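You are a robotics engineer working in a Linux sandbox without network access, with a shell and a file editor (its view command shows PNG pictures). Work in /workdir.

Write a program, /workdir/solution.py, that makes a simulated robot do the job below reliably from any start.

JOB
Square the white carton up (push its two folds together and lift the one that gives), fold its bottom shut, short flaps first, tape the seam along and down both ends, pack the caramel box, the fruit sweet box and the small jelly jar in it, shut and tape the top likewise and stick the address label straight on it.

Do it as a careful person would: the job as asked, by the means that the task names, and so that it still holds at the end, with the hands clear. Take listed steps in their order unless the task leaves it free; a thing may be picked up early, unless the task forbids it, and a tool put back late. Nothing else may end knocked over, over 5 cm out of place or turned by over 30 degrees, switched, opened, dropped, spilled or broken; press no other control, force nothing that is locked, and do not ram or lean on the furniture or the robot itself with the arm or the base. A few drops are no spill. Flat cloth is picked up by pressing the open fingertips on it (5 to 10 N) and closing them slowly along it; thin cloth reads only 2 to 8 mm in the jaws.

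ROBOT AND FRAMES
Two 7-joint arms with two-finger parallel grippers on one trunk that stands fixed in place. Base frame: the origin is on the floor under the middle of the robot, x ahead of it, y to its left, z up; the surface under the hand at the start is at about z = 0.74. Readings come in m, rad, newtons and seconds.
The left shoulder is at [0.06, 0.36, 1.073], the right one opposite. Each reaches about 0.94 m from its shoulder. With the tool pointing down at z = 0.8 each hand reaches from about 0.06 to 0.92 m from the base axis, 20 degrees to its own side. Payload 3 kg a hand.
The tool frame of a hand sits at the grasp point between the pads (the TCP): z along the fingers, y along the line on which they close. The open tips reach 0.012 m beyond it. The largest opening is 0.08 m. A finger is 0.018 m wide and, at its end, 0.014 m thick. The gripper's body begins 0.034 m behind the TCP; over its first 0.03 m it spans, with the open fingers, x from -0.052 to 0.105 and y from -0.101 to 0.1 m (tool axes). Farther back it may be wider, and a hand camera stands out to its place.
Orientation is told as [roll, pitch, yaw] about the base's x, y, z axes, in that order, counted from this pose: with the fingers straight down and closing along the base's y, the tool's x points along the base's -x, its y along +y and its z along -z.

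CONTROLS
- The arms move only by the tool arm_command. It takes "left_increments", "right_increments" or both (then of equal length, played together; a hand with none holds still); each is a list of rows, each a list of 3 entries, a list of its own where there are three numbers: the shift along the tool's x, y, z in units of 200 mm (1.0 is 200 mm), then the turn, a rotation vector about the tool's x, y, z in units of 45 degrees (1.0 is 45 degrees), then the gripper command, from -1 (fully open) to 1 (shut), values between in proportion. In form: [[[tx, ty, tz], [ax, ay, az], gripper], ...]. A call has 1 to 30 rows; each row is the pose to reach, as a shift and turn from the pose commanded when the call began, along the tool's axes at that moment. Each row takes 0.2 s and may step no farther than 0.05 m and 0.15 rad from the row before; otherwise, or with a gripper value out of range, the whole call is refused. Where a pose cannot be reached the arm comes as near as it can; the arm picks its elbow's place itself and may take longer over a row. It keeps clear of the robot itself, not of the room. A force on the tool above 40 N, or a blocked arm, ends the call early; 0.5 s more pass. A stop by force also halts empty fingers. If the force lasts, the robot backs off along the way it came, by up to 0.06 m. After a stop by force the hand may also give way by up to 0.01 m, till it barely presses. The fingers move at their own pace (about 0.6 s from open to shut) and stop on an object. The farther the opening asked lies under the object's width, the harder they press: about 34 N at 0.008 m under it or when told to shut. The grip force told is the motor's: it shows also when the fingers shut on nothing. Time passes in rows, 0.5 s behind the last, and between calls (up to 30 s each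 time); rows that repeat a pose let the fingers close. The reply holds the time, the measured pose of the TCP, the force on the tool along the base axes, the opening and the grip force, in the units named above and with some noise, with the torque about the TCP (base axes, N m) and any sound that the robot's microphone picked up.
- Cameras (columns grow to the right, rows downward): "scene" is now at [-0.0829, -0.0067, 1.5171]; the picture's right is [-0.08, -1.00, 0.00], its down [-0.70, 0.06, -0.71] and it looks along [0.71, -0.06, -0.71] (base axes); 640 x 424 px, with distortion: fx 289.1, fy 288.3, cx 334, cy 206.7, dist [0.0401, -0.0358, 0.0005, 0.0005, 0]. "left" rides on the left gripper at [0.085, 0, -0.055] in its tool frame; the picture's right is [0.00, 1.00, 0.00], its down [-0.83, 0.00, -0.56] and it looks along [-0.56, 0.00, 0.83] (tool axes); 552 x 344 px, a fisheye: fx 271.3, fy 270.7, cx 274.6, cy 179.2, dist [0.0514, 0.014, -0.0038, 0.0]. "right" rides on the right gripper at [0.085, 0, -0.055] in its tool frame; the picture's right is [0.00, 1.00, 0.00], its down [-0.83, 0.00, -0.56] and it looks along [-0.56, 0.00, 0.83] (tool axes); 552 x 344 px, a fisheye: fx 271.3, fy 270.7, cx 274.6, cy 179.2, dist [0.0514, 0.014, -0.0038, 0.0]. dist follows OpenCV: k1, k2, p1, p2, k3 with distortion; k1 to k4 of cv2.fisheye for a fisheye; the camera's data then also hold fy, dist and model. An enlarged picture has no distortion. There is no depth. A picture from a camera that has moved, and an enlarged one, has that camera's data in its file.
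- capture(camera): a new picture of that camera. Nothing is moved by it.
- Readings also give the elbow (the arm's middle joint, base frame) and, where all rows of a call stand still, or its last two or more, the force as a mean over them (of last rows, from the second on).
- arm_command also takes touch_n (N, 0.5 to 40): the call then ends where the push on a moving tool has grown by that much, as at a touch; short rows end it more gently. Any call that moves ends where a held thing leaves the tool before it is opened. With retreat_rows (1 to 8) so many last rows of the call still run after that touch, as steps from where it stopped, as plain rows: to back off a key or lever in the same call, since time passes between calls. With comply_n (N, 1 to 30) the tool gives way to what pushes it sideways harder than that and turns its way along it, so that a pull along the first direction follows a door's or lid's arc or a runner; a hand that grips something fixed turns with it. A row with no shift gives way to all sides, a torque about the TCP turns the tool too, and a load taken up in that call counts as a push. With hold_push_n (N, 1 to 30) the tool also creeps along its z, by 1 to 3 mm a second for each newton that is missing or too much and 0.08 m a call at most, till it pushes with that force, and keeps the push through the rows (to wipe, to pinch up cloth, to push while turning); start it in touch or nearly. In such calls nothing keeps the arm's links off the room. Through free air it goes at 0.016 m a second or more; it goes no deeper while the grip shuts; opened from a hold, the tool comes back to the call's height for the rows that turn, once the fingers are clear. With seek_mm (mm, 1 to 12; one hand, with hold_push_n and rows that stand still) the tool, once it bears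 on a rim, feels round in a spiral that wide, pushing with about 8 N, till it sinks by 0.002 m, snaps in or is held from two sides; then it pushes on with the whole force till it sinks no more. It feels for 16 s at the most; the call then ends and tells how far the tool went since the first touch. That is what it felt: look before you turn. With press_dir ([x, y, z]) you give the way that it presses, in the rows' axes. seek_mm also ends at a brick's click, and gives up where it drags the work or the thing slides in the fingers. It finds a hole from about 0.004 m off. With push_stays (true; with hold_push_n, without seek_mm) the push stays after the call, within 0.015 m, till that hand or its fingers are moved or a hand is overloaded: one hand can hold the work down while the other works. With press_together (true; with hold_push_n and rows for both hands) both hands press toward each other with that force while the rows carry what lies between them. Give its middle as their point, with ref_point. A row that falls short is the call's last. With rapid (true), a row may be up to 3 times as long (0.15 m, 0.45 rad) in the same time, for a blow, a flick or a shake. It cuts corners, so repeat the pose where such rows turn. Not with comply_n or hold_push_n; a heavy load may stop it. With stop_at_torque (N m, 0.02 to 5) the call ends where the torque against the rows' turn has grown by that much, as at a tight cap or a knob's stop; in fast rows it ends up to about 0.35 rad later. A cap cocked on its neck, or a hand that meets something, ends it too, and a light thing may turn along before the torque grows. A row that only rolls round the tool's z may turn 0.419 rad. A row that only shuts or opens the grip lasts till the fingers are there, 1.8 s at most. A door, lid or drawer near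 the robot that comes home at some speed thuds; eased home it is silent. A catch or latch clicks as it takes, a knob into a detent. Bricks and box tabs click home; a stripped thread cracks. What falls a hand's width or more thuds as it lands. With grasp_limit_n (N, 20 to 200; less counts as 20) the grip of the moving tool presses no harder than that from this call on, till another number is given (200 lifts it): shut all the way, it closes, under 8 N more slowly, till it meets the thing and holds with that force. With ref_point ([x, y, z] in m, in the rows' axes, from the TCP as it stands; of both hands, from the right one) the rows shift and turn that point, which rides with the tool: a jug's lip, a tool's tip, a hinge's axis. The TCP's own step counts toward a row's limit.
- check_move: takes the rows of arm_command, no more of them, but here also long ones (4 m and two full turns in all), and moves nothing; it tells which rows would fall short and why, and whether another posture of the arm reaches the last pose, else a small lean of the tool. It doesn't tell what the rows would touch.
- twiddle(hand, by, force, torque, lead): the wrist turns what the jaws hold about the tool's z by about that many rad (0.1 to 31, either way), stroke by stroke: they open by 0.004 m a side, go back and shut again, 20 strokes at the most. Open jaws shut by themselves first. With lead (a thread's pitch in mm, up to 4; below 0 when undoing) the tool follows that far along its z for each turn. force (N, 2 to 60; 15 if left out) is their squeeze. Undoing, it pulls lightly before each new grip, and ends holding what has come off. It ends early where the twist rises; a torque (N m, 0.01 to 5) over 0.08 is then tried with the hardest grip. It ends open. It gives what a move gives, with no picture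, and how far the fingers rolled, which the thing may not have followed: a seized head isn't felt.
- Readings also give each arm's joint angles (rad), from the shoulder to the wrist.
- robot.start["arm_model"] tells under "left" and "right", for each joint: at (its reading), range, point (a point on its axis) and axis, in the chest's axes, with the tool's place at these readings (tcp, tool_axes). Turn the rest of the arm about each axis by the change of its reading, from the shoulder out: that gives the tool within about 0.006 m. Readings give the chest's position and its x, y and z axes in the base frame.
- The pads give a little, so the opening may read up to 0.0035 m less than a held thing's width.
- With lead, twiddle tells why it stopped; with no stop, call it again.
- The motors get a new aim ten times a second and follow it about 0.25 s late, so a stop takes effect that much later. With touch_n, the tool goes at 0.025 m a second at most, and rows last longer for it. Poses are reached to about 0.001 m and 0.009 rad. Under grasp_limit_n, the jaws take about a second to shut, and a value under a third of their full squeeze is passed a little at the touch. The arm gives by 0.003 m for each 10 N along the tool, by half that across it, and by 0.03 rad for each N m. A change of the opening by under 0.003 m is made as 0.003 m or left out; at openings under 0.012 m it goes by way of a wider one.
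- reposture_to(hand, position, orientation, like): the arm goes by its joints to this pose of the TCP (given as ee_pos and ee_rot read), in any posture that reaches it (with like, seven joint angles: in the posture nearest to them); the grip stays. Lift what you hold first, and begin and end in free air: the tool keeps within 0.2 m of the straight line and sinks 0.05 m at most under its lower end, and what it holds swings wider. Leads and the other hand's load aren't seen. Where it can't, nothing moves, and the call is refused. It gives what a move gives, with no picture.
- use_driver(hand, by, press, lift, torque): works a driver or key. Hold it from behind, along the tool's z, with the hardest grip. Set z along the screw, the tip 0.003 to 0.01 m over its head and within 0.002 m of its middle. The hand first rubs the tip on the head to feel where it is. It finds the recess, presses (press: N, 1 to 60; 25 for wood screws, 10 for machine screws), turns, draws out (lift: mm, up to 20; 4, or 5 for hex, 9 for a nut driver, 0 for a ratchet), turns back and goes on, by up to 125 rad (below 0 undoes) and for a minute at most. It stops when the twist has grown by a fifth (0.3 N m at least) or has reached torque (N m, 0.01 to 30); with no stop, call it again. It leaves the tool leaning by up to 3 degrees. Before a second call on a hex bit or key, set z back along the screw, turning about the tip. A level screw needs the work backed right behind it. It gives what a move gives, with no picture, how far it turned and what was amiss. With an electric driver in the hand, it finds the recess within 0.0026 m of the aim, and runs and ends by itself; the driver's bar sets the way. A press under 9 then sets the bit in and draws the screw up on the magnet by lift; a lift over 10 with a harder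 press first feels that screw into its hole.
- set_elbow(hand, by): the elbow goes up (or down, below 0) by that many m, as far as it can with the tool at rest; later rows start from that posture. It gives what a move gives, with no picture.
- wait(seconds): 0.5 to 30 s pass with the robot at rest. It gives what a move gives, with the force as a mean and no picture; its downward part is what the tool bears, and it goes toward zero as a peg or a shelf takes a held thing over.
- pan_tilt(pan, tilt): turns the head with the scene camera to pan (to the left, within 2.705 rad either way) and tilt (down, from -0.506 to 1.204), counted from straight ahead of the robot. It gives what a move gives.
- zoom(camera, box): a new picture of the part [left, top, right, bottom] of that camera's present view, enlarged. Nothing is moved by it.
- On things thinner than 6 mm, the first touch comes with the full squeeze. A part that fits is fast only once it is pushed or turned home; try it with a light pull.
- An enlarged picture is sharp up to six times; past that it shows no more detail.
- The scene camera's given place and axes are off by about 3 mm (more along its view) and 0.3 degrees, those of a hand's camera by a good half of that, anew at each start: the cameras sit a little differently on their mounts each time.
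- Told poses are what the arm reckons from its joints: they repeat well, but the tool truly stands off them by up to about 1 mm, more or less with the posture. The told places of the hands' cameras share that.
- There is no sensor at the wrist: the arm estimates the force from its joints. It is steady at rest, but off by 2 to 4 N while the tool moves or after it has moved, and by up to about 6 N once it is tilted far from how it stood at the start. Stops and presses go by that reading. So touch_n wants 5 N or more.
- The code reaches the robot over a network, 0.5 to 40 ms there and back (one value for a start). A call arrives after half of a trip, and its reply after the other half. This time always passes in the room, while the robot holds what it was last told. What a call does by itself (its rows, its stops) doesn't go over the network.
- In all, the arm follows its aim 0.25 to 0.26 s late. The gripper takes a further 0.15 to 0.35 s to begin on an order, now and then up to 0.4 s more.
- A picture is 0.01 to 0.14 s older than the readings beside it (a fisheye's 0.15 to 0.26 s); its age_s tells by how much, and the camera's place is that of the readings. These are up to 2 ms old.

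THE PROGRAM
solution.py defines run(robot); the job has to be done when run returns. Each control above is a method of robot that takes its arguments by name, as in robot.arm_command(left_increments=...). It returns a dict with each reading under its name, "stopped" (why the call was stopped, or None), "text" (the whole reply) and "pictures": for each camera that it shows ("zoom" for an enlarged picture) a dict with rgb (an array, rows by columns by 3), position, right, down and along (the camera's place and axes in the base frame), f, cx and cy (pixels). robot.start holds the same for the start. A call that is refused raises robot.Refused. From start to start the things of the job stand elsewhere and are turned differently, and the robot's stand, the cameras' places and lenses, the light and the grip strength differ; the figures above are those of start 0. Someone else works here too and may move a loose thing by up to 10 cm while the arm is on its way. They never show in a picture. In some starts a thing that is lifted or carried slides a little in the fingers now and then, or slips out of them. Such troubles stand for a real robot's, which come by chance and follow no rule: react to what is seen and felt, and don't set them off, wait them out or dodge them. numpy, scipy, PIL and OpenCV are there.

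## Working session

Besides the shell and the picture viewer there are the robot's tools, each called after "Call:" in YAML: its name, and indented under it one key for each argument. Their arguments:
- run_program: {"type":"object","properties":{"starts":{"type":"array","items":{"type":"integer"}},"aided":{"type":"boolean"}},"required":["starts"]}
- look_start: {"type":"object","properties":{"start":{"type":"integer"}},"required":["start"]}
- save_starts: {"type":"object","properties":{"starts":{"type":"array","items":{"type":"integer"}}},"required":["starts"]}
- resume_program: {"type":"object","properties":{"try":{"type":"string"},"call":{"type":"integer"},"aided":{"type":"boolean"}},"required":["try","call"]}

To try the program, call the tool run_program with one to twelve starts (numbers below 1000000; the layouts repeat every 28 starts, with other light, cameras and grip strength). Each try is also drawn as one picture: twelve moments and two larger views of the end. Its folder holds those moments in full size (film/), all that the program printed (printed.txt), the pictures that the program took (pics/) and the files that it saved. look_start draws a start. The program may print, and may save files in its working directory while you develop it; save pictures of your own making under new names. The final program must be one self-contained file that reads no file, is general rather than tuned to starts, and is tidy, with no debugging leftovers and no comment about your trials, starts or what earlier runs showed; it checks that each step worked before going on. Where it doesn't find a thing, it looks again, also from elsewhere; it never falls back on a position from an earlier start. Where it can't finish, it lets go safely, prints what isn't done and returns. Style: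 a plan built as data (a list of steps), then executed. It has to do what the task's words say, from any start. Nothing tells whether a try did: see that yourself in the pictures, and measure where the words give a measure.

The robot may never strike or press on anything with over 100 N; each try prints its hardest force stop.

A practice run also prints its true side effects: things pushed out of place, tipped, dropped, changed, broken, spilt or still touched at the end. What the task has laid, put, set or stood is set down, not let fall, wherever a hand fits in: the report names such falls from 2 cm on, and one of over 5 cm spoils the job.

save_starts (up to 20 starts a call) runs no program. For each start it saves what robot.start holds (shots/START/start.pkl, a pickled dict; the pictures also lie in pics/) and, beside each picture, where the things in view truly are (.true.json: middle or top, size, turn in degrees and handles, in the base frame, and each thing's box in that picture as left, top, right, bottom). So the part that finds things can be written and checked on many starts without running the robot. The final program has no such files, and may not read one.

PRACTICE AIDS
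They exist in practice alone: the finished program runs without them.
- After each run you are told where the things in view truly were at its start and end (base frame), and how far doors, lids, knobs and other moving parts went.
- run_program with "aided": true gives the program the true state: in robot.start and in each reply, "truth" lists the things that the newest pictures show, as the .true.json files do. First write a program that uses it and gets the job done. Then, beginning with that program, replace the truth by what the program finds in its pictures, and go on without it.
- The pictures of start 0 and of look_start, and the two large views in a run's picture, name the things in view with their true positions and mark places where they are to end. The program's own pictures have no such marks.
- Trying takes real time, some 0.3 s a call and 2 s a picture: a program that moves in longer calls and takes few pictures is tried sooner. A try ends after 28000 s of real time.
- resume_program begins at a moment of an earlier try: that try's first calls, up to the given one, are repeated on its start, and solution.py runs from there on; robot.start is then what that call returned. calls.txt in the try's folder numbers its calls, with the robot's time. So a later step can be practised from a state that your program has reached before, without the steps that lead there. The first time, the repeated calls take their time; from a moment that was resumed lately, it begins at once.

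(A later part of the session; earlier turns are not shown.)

```bash
cd /workdir && ls && wc -c src/* && cat dev/mk.sh
```

```text
__pycache__
dev
pics
runs
shots
solution.py
src
start0
view
 3934 src/a_geom.py
 5156 src/b_arm.py
13827 src/c_rig.py
10491 src/d_view.py
 5560 src/d_wthings.py
12970 src/e_paths.py
13362 src/f_job.py
30461 src/g_steps.py
 2334 src/h_plan.py
98095 total
#!/bin/bash
# mk.sh LAST [run-prefix step [extra file]] : dev build; resumes before that step of that run
cd /workdir; { cat src/[a-y]*.py dev/dbg.py; echo "_LAST = ${1:-99}"; echo "_LOUD = ${LOUD:-0}"; } > solution.py
if [ -n "$2" ] && [ "$2" != - ]; then python3 - $2 $3 <<'P'
import sys,glob,pickle,base64,zlib
d=glob.glob('runs/%s*'%sys.argv[1])[0]; b=open('%s/state%s.pkl'%(d,sys.argv[2]),'rb').read(); st=pickle.loads(b)
open('solution.py','a').write('_STATE = %r\n'%base64.b64encode(zlib.compress(b)).decode())
print('resume',d[5:],st['n'],'t',st['t'],[l for l in open(d+'/calls.txt').read().split('\n') if l.startswith('%d '%st['n'])])
P
else echo "_STATE = None" >> solution.py; fi
[ -n "$4" ] && cat $4 >> solution.py; python3 -m py_compile solution.py
```

```bash
cd /workdir && cat src/a_geom.py src/b_arm.py src/c_rig.py
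```

```text
from collections import namedtuple
from contextlib import suppress
from copy import copy
from itertools import islice, product

import cv2
import numpy as np
from scipy import ndimage
from scipy.optimize import least_squares
from scipy.spatial.transform import Rotation

# ---------------------------------------------------------------- geometry

X, Y, Z = np.eye(3)
TABLE = 0.74
HANDS = ('left', 'right')
SIDE = {'left': -1, 'right': 1}
DOWN = np.diag([-1.0, 1.0, -1.0])


class Failed(Exception):
    """A step did not work."""


class Unreachable(Failed):
    """No way was found for an arm."""


def vec(*a):
    return np.array(a, float)


def sin(deg):
    return np.sin(np.radians(deg))


def cos(deg):
    return np.cos(np.radians(deg))


def norm(v):
    return np.linalg.norm(v, axis=-1)


def unit(v):
    return v / norm(v)[..., None]


def heading(v):
    return np.degrees(np.arctan2(v[1], v[0]))


def wrap(deg, period=360):
    return (deg + period / 2) % period - period / 2


def turn(axis, deg):
    return Rotation.from_rotvec(axis * np.radians(deg)).as_matrix()


def axes(z, x):
    """The frame with this z axis whose x axis is nearest to x."""
    z = unit(z)
    x = unit(x - z * (x @ z))
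    return np.stack([x, np.cross(z, x), z], 1)


def steps(a, b, size):
    return np.linspace(a, b, int(np.ceil(abs(b - a) / size)) + 1)


class Pose:
    """Place and axes of a thing, or of a tool with the opening of its jaws."""

    def __init__(self, p, R, opening=0.0):
        self.p, self.R, self.opening = np.array(p, float), R, opening

    def __add__(self, shift):
        return Pose(self.p + shift, self.R, self.opening)

    def __sub__(self, shift):
        return Pose(self.p - shift, self.R, self.opening)

    def __matmul__(self, inner):
        return Pose(self.p + self.R @ inner.p, self.R @ inner.R, inner.opening)

    def inverse(self):
        return Pose(-self.p @ self.R, self.R.T)

    def at(self, *local):
        return self.p + self.R @ vec(*local)

    def all(self, points):
        return np.array(points)[:, :3] @ self.R.T + self.p

    def jaws(self, opening):
        return Pose(self.p, self.R, opening)

    def turned(self, R, about):
        return Pose(about + R @ (self.p - about), R @ self.R, self.opening)


def laid(x, y, yaw):
    return Pose((x, y, TABLE), turn(Z, yaw))


def place_of(pose):
    return vec(*pose.p[:2], heading(pose.R[:, 0]))


def between(poses, step=0.03, angle=0.12):
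    """Evenly spaced poses through the given ones, without the first."""
    out = []
    for a, b in zip(poses, poses[1:]):
        rv = Rotation.from_matrix(a.R.T @ b.R).as_rotvec()
        n = int(max(1, np.ceil(norm(b.p - a.p) / step), np.ceil(norm(rv) / angle)))
        for k in np.arange(1, n + 1) / n:
            out.append(Pose(a.p + (b.p - a.p) * k, a.R @ Rotation.from_rotvec(rv * k).as_matrix(), b.opening))
    return out


class Box:
    """A block in the room: middle, axes and half sizes."""

    def __init__(self, c, R, half):
        self.c, self.R, self.half = np.array(c, float), R, np.array(half, float)

    def at(self, *local):
        return self.c + self.R @ vec(*local)


def distance(boxes, points):
    """How far each point is from the nearest of the boxes."""
    R = np.float32([box.R for box in boxes]).transpose(2, 0, 1)
    middle, half = np.float32([(box.c @ box.R, box.half) for box in boxes]).transpose(1, 2, 0)[..., None]
    d = np.abs(R @ np.float32(points).reshape(-1, 3).T - middle) - half
    return (np.sqrt((np.maximum(d, 0) ** 2).sum(0)) + np.minimum(d.max(0), 0)).min(0).reshape(points.shape[:-1])


def apart(a, a_radii, b, b_radii):
    """The least gap between two sets of balls, for each row of their middles."""
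    squares = np.einsum('nki,nki->nk', a, a)[:, :, None] + np.einsum('nki,nki->nk', b, b)[:, None] - 2 * a @ b.transpose(0, 2, 1)
    return (np.sqrt(np.abs(squares)) - (a_radii[:, None] + b_radii)).min((1, 2))


# ---------------------------------------------------------------- arm model
# The links are those of the right arm; the left arm is its mirror image.

LINKS = [(0, 0, 0), (0, 0, -1), (0, 0.316, 1), (0.0825, 0, 1), (-0.0825, 0.384, -1), (0, 0, 1), (0.088, 0, 1)]
Q_LOW = vec(-2.862, -1.728, -2.862, 0.47, -2.862, -0.576, -3.648)
Q_HIGH = vec(2.862, 1.728, 2.862, 3.037, 2.862, 3.124, 2.077)
Q_SIGN = vec(1, 1, 1, -1, 1, -1, 1)
Q_ZERO = vec(0, 0, 0, 0, 0, np.pi, 0)
Q_EASY = vec(0.2, 0.3, 0.1, 1.9, 0.0, 1.1, -0.3)
SHOULDER = vec(0.06, -0.36, 1.0732)
FLIP = {'left': vec(1, -1, 1), 'right': vec(1, 1, 1)}

# Balls that cover the arm: link, middle in its frame, radius.
ARM_BALLS = [(0, 0, 0, -0.25, 0.1), (0, 0, 0, -0.13, 0.075), (0, 0, -0.06, 0, 0.085), (0, 0, 0.06, 0, 0.085),
             (2, 0, 0, -0.2, 0.065), (2, 0, 0, -0.1, 0.06), (2, 0.08, 0.06, 0, 0.06), (3, 0, 0, 0.06, 0.06),
             (3, 0, 0, 0, 0.06), (3, -0.08, 0.08, 0, 0.06), (4, 0, 0, -0.22, 0.06), (4, 0, 0.045, -0.17, 0.05),
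             (4, 0, 0.08, -0.11, 0.035), (4, 0, 0.09, -0.06, 0.035), (4, 0, 0.07, 0, 0.056), (5, 0, 0, 0, 0.052),
             (5, 0.045, 0.02, 0, 0.055), (5, 0.088, 0.035, 0, 0.048), (5, 0.088, -0.01, 0, 0.05),
             (6, 0, 0, 0.075, 0.046), (6, 0.04, 0.04, 0.08, 0.03)]
HAND_BALLS = np.array(
    [(x, y, z, 0.016) for y in np.linspace(-0.086, 0.086, 7)
     for x, z in ((-0.008, -0.05), (0.008, -0.05), (-0.016, -0.085), (0.016, -0.085))]
    + [(0.085, 0, -0.057, 0.021), (0.055, 0, -0.08, 0.012), (-0.04, 0, -0.055, 0.015), (-0.04, 0, -0.075, 0.015)])
FOOT = 4        # the first balls stand on the trunk
WRIST = 14      # the first ball of the wrist
FLANGE = 17     # the first ball that stays with the tool in any posture


def chain(Q):
    """Origins and axes of the seven links and the tool, for each row of joint angles."""
    n = len(Q)
    p, R = np.tile(SHOULDER, (n, 1)), np.tile(np.eye(3), (n, 1, 1))
    ps, Rs = [], []
    for (a, d, s), t in zip(LINKS, (Q_ZERO + Q_SIGN * Q).T):
        x, y, z = R[..., 0], R[..., 1], R[..., 2]
        if s:
            y, z = s * z, -s * y
        c, sn = np.cos(t)[:, None], np.sin(t)[:, None]
        p, R = p + a * x + d * z, np.stack([c * x + sn * y, c * y - sn * x, z], -1)
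        ps.append(p)
        Rs.append(R)
    return np.stack(ps + [p + 0.207 * R[..., 2]], 1), np.stack(Rs + [R * vec(-1, -1, 1)], 1)


def tool_pose(hand, q):
    p, R = chain(q[None])
    f = FLIP[hand]
    return Pose(p[0, 7] * f, R[0, 7] * np.outer(f, f))


def jacobian(p, R):
    z = R[:, :7, :, 2] * Q_SIGN[:, None]
    return np.concatenate([np.cross(z, p[:, 7:] - p[:, :7]), 0.3 * z], 2)


def slack(Q):
    return np.minimum(Q - Q_LOW, Q_HIGH - Q).min(-1)


def solve(hand, pose, Q, rounds=6):
    """From each row of Q, the nearest joint angles that reach the pose, and by how much they miss."""
    f = FLIP[hand]
    goal_p, goal_R = pose.p * f, pose.R * np.outer(f, f)
    for i in range(rounds + 1):
        p, R = chain(Q)
        twist = Rotation.from_matrix(goal_R @ R[:, 7].transpose(0, 2, 1)).as_rotvec()
        error = np.hstack([goal_p - p[:, 7], 0.3 * twist])
        if i == rounds or norm(error).max() < 2e-4:
            return Q, norm(error)
        Jt = jacobian(p, R)
        for _ in range(2):
            dq = (Jt @ np.linalg.solve(Jt.transpose(0, 2, 1) @ Jt + 1e-4 * np.eye(6), error[..., None]))[..., 0]
            stuck = ((Q <= Q_LOW) & (dq < 0)) | ((Q >= Q_HIGH) & (dq > 0))
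            if not stuck.any():
                break
            Jt = Jt * ~stuck[..., None]
        Q = np.clip(Q + dq / np.maximum(1, np.abs(dq).max(1, keepdims=True) / 0.5), Q_LOW, Q_HIGH)


def follow(hand, poses, Q):
    """Joint angles along the poses from each row of Q, and the worst miss of each."""
    track, worst = [], np.zeros(len(Q))
    for pose in poses:
        Q, miss = solve(hand, pose, Q, 4)
        track.append(Q)
        worst = np.maximum(worst, miss)
    return np.stack(track, 1), worst


def stances(hand, pose, seeds):
    """Closely spaced joint angles that all put the tool at this pose."""
    Q, miss = solve(hand, pose, seeds, 25)
    found = np.zeros((0, 7))
    for _ in range(12):
        known = len(found)
        for q in Q[miss < 5e-4]:
            if (norm(found - q) > 0.14).all():
                found = np.vstack([found, q])
        if len(found) == known:
            break
        idle = 0.18 * np.linalg.svd(jacobian(*chain(found[known:])))[0][..., 6]
        Q, miss = solve(hand, pose, np.clip(np.vstack([found[known:] + idle, found[known:] - idle]), Q_LOW, Q_HIGH))
    return found


def body(hand, Q, extra=()):
    """Middles and radii of the balls that cover arm and hand, and of more that ride on the tool."""
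    p, R = chain(Q)
    on_tool = np.vstack([HAND_BALLS, *extra])
    balls = np.vstack([ARM_BALLS, np.insert(on_tool, 0, 7, axis=1)])
    link = balls[:, 0].astype(int)
    return (p[:, link] + np.einsum('nkij,kj->nki', R[:, link], balls[:, 1:4])) * FLIP[hand], balls[:, 4]


def finger_balls(opening):
    return [(0, s * (opening / 2 + y), z, r) for s in (-1, 1) for y, z, r in ((0.007, 0.002, 0.011), (0.013, -0.02, 0.014))]


# ---------------------------------------------------------------- moving the robot

Way = namedtuple('Way', 'cost index track poses opening')
Pair = namedtuple('Pair', 'cost left right')


def other(hand):
    return HANDS[hand == 'left']


def crowding(gaps):
    """How awkward it is for the arms to work with these gaps between them."""
    return 40 * max(0, 0.04 - gaps.min()) if gaps.min() > 0.012 else np.inf


def rest(hand):
    return Pose((0.3, -SIDE[hand] * 0.52, 1.15), DOWN)


class Rig:
    """The robot, with what is known of the room round it."""

    def __init__(self, robot):
        self.robot = robot
        self.reading = robot.wait(seconds=0.5)
        self.opening = {h: self.width(h) for h in HANDS}
        self.load = {h: [] for h in HANDS}
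        self.views = {}
        self.room = {'table': [Box((1.0, 0, TABLE), np.eye(3), (0.62, 1.5, 0.1))],
                     'stand': [Box((-0.15, 0, 1.0), np.eye(3), (0.15, 0.13, 0.62)),
                               Box((0, 0, TABLE - 0.1), np.eye(3), (0.18, 0.6, 0.1))]}
        self.random = np.random.default_rng(0)
        self.seeds = np.clip(self.random.normal(Q_EASY, 1.0, (70, 7)), Q_LOW, Q_HIGH)

    def imagine(self, without=(), load=(), **things):
        """The robot in a room that lacks some things and has others, with this load in its right hand."""
        rig = copy(self)
        rig.room = {name: boxes for name, boxes in self.room.items() if name not in without} | things
        rig.load = {'left': [], 'right': list(load)}
        return rig

    def joints(self, hand):
        return np.array(self.reading[hand + '_joint angles'])

    def pose(self, hand):
        R = Rotation.from_euler('xyz', self.reading[hand + '_ee_rot']).as_matrix() @ DOWN
        return Pose(self.reading[hand + '_ee_pos'], R, self.opening[hand])

    def width(self, hand):
        return self.reading[hand + '_grip_width']

    def play(self, paths, aimed=None, **options):
        """Runs the rows of one hand or both; tells whether they were stopped early.

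        A hand that bears on something keeps its push, unless the pose at which it was last aimed is given.
        """
        count = max(map(len, paths.values()))
        for first in range(0, count, 30):
            rows, ends = {}, {}
            for hand, path in paths.items():
                now = aimed or self.pose(hand)
                part = [path[min(i, len(path) - 1)] for i in range(first, min(count, first + 30))]
                rows[hand + '_increments'] = [
                    [(now.R.T @ (to.p - now.p) / 0.2).tolist(),
                     (Rotation.from_matrix(now.R.T @ to.R).as_rotvec(degrees=True) / 45).tolist(),
                     float(np.clip(1 - to.opening / 0.04, -1, 1))] for to in part]
                self.opening[hand], ends[hand] = part[-1].opening, part[-1].p
            aimed = aimed and part[-1]
            self.reading = self.robot.arm_command(**rows, **options)
            if self.reading['stopped']:
                return True
            if 'out of reach' in self.reading['text'] and (aimed or max(norm(self.pose(hand).p - ends[hand]) for hand in ends) > 0.012):
                raise Failed('an arm cannot follow its path')
        return False

    def move(self, hand, *poses, step=0.02, **options):
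        return self.play({hand: between([self.pose(hand), *poses], step)}, **options)

    def move_both(self, goals, step=0.02, **options):
        return self.play({h: between([self.pose(h), goals[h]], step) for h in goals}, **options)

    def progress(self, hand, path):
        """To which pose of the path the hand has got."""
        return np.argmin([norm(pose.p - self.pose(hand).p) for pose in path])

    def retrace(self, paths, count):
        """Takes the hands back along their paths, by so many poses at most."""
        self.play({hand: between([self.pose(hand), *path[self.progress(hand, path[1:])::-1][:count - 1]]) for hand, path in paths.items()})

    def jaws(self, hand, opening, **options):
        if opening != self.opening[hand]:
            self.play({hand: [self.pose(hand).jaws(opening)]}, **options)

    def fitted(self, hand, path, way):
        """The path, shifted along this way so that it begins level with the hand."""
        return [pose + way * ((self.pose(hand).p - path[0].p) @ way) for pose in path]

    def press(self, hand, path, way, force, **options):
        """Follows the path from where the hand is while pushing this way with this force."""
        for first in range(0, len(path) - 1, 29):
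            self.play({hand: self.fitted(hand, path[first:first + 30], way)},
                      hold_push_n=force, press_dir=(way @ self.pose(hand).R).tolist(), **options)

    def balls(self, hand, Q, opening=None):
        fingers = finger_balls(self.opening[hand] if opening is None else opening)
        return body(hand, Q, fingers + self.load[hand])

    def gaps(self, points, ignore=()):
        """How far each point is from the nearest thing in the room."""
        return distance([box for name in self.room if name not in ignore for box in self.room[name]], points)

    def hand_gap(self, hand, poses, ignore=()):
        """The least gap between the hand with its load and the room at these poses."""
        balls = np.vstack([HAND_BALLS, finger_balls(poses[0].opening) + self.load[hand]])
        return (self.gaps(np.array([pose.all(balls) for pose in poses]), ignore) - balls[:, 3]).min()

    def clearance(self, hand, Q, ignore=(), opening=None):
        """For each row of joint angles, the least gap between this arm and anything else."""
        middles, radii = self.balls(hand, Q, opening)
        gaps = [(self.gaps(middles[:, FOOT:], ignore) - radii[FOOT:]).min(1),
                apart(middles[:, WRIST:], radii[WRIST:], middles[:, :FOOT + 1], radii[:FOOT + 1]) - 0.02]
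        if 'arm' not in ignore:
            gaps.append(apart(middles, radii, *self.balls(other(hand), self.joints(other(hand))[None])) - 0.01)
        return np.min(gaps, 0)

    def ways(self, hand, paths, ignore=(), dislike=0.0):
        """Postures in which the arm can follow one of the paths, best first; later paths are disliked by so much each."""
        found = []
        for index, path in enumerate(paths):
            if dislike and found and found[0].cost < dislike * index + 0.1:
                break
            poses = path[:1] + between(path, 0.04, 0.15)
            if self.hand_gap(hand, poses, ignore) < 0:
                continue
            tight = 60 * max(0, 0.02 - self.hand_gap(hand, poses, [*ignore, 'table']))
            Q = stances(hand, path[0], np.vstack([self.joints(hand), self.seeds]))
            if not len(Q):
                continue
            tracks, miss = follow(hand, poses, Q)
            for track in tracks[miss < 1e-3]:
                middles, radii = body(hand, track[:4] if 'pushed' in ignore else track)
                arm = self.gaps(middles[:, FOOT:FLANGE]) - radii[FOOT:FLANGE]
                links = arm[:, :WRIST - FOOT].min()
                if links > 0.012 and arm.min() > 0 and self.clearance(hand, track, ignore, path[0].opening).min() > 0:
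                    moves = norm(np.diff(track, axis=0))
                    cost = (0.1 * norm(track - Q_EASY).mean() + 0.05 * (moves.sum() + norm(track[0] - self.joints(hand)))
                            + np.maximum(0, moves - 0.4).sum() + 3 * max(0, 0.3 - slack(track).min())
                            + 10 * max(0, 0.07 - links, 0.03 - arm.min()) + tight + dislike * index
                            + 0.4 * (norm(Q[miss > 1e-3] - track[0]) < 0.3).any())
                    found.append(Way(cost, index, track, poses, path[0].opening))
            found.sort(key=lambda way: way.cost)
        return found

    def pairs(self, paths, ignore=()):
        """Ways for the left and the right arm that keep clear of each other, best first."""
        sides = []
        for hand in HANDS:
            ways = self.ways(hand, paths[hand], ['arm', *ignore])
            ways = [way for index in range(len(paths[hand])) for way in [w for w in ways if w.index == index][:16:2]]
            sides.append([(way, *self.balls(hand, way.track[np.linspace(0, len(way.track) - 1, 20).astype(int)], way.opening))
                          for way in ways])
        found = [Pair(left.cost + right.cost + crowding(apart(*a, *b)), left, right) for (left, *a), (right, *b) in product(*sides)
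                 if left.index == right.index or 'alike' not in paths]
        return sorted((pair for pair in found if pair.cost < np.inf), key=lambda pair: pair.cost)

    def route(self, hand, goal):
        """Joint angles by way of which the arm gets to the goal through free air."""
        start = self.joints(hand)
        ends = self.clearance(hand, np.array([start, goal])) - 0.002

        def free(a, b):
            Q = np.linspace(a, b, int(np.abs(b - a).max() / 0.04) + 2)
            need = np.minimum(ends[0] + 0.04 * norm(Q - start), ends[1] + 0.04 * norm(Q - goal))
            return (self.clearance(hand, Q) > np.minimum(0.03, need)).all()

        if free(start, goal):
            return [goal]
        trees = [[[start]], [[goal]]]
        for i in range(600):
            share = self.random.uniform(-0.2, 1.2)
            via = np.clip(self.random.normal(start + share * (goal - start), min(0.8, 0.15 + i / 200)), Q_LOW + 0.05, Q_HIGH - 0.05)
            if self.clearance(hand, via[None])[0] < 0.03:
                continue
            joined = []
            for tree in trees:
                nearest = sorted(tree[1:], key=lambda branch: norm(branch[-1] - via))[:2]
                branch = next((b for b in tree[:1] + nearest if free(b[-1], via)), None)
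                if branch:
                    tree.append(branch + [via])
                    joined.append(branch)
            if len(joined) == 2:
                return joined[0][1:] + [via] + joined[1][::-1]
        return None

    def swing(self, hand, goal, stride=0.7):
        start = self.joints(hand)
        for q in np.linspace(start, goal, int(np.abs(goal - start)[:6].max() / stride) + 2)[1:]:
            to = tool_pose(hand, q)
            try:
                self.reading = self.robot.reposture_to(
                    hand=hand, position=to.p.tolist(), like=q.tolist(),
                    orientation=Rotation.from_matrix(to.R @ DOWN).as_euler('xyz').tolist())
            except self.robot.Refused:
                if stride < 0.3:
                    raise
                self.swing(hand, q, 0.2)
            if self.reading['stopped']:
                raise Failed('the %s arm was stopped on its way' % hand)

    def travel(self, hand, way):
        """Takes the arm to the beginning of a way; tells whether it got there, in a posture from which it can go on."""
        route = self.route(hand, way.track[0])
        try:
            for q in route or []:
                self.swing(hand, q)
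        except self.robot.Refused:
            return False
        return bool(route) and follow(hand, way.poses, self.joints(hand)[None])[1][0] < 0.002

    def approach(self, hand, paths, ignore=(), dislike=0.0):
        """Takes the hand to the beginning of the path that suits the arm best, and tells which one that is."""
        for way in self.ways(hand, paths, ignore, dislike)[:12:2]:
            if self.travel(hand, way):
                self.jaws(hand, way.opening)
                return way.index
        raise Unreachable('the %s arm finds no way there' % hand)

    def approach_either(self, paths, ignore=(), dislike=0.0):
        """As approach, with the empty hand that suits best; gives that hand and its path."""
        rated = [(way.cost, hand) for hand in HANDS if not self.load[hand] for way in self.ways(hand, paths, ['arm', *ignore], dislike)[:1]]
        if not rated:
            raise Unreachable('neither arm finds a way there')
        hand = min(rated)[1]
        self.park(other(hand))
        return hand, self.approach(hand, paths, ignore, dislike)

    def approach_both(self, paths, ignore=()):
        """Takes each hand to the beginning of one of its paths, and gives these paths."""
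        for pair in self.pairs(paths, ignore)[:20:5]:
            ways = pair._asdict()
            order = sorted(HANDS, key=lambda h: -self.clearance(h, ways[h].track[:1], ignore)[0])
            if self.clearance(order[0], ways[order[0]].track[:1], ignore)[0] < 0:
                self.park(order[1])
            if all(self.travel(hand, ways[hand]) for hand in order):
                chosen = {hand: paths[hand][ways[hand].index] for hand in HANDS}
                self.move_both({hand: chosen[hand][0] for hand in HANDS})
                return chosen
        raise Unreachable('the arms find no way there together')

    def park(self, *hands):
        for hand in hands:
            goal = rest(hand).jaws(self.opening[hand])
            if norm(self.pose(hand).p - goal.p) > 0.02:
                self.approach(hand, [[goal], [goal + Z * 0.1 + Y * SIDE[hand] * 0.1]], dislike=2)

    def view(self, camera, around=None):
        """A new picture; an enlarged one if points are given that it should show."""
        (a, a_size), (b, b_size) = (self.balls(hand, self.joints(hand)[None]) for hand in HANDS)
        parts = np.vstack([a[0], b[0]]), np.hstack([a_size, b_size])
        if around is None:
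            self.views[camera] = View(self.robot.capture(camera=camera)['pictures'][camera], *parts)
            return self.views[camera]
        height, width, _ = self.views[camera].rgb.shape
        x, y = self.views[camera].pixels(np.array(around))
        box = np.clip([x.min(), y.min(), x.max(), y.max()], 0, [width, height] * 2).astype(int)
        return View(self.robot.zoom(camera=camera, box=box.tolist())['pictures']['zoom'], *parts)
```

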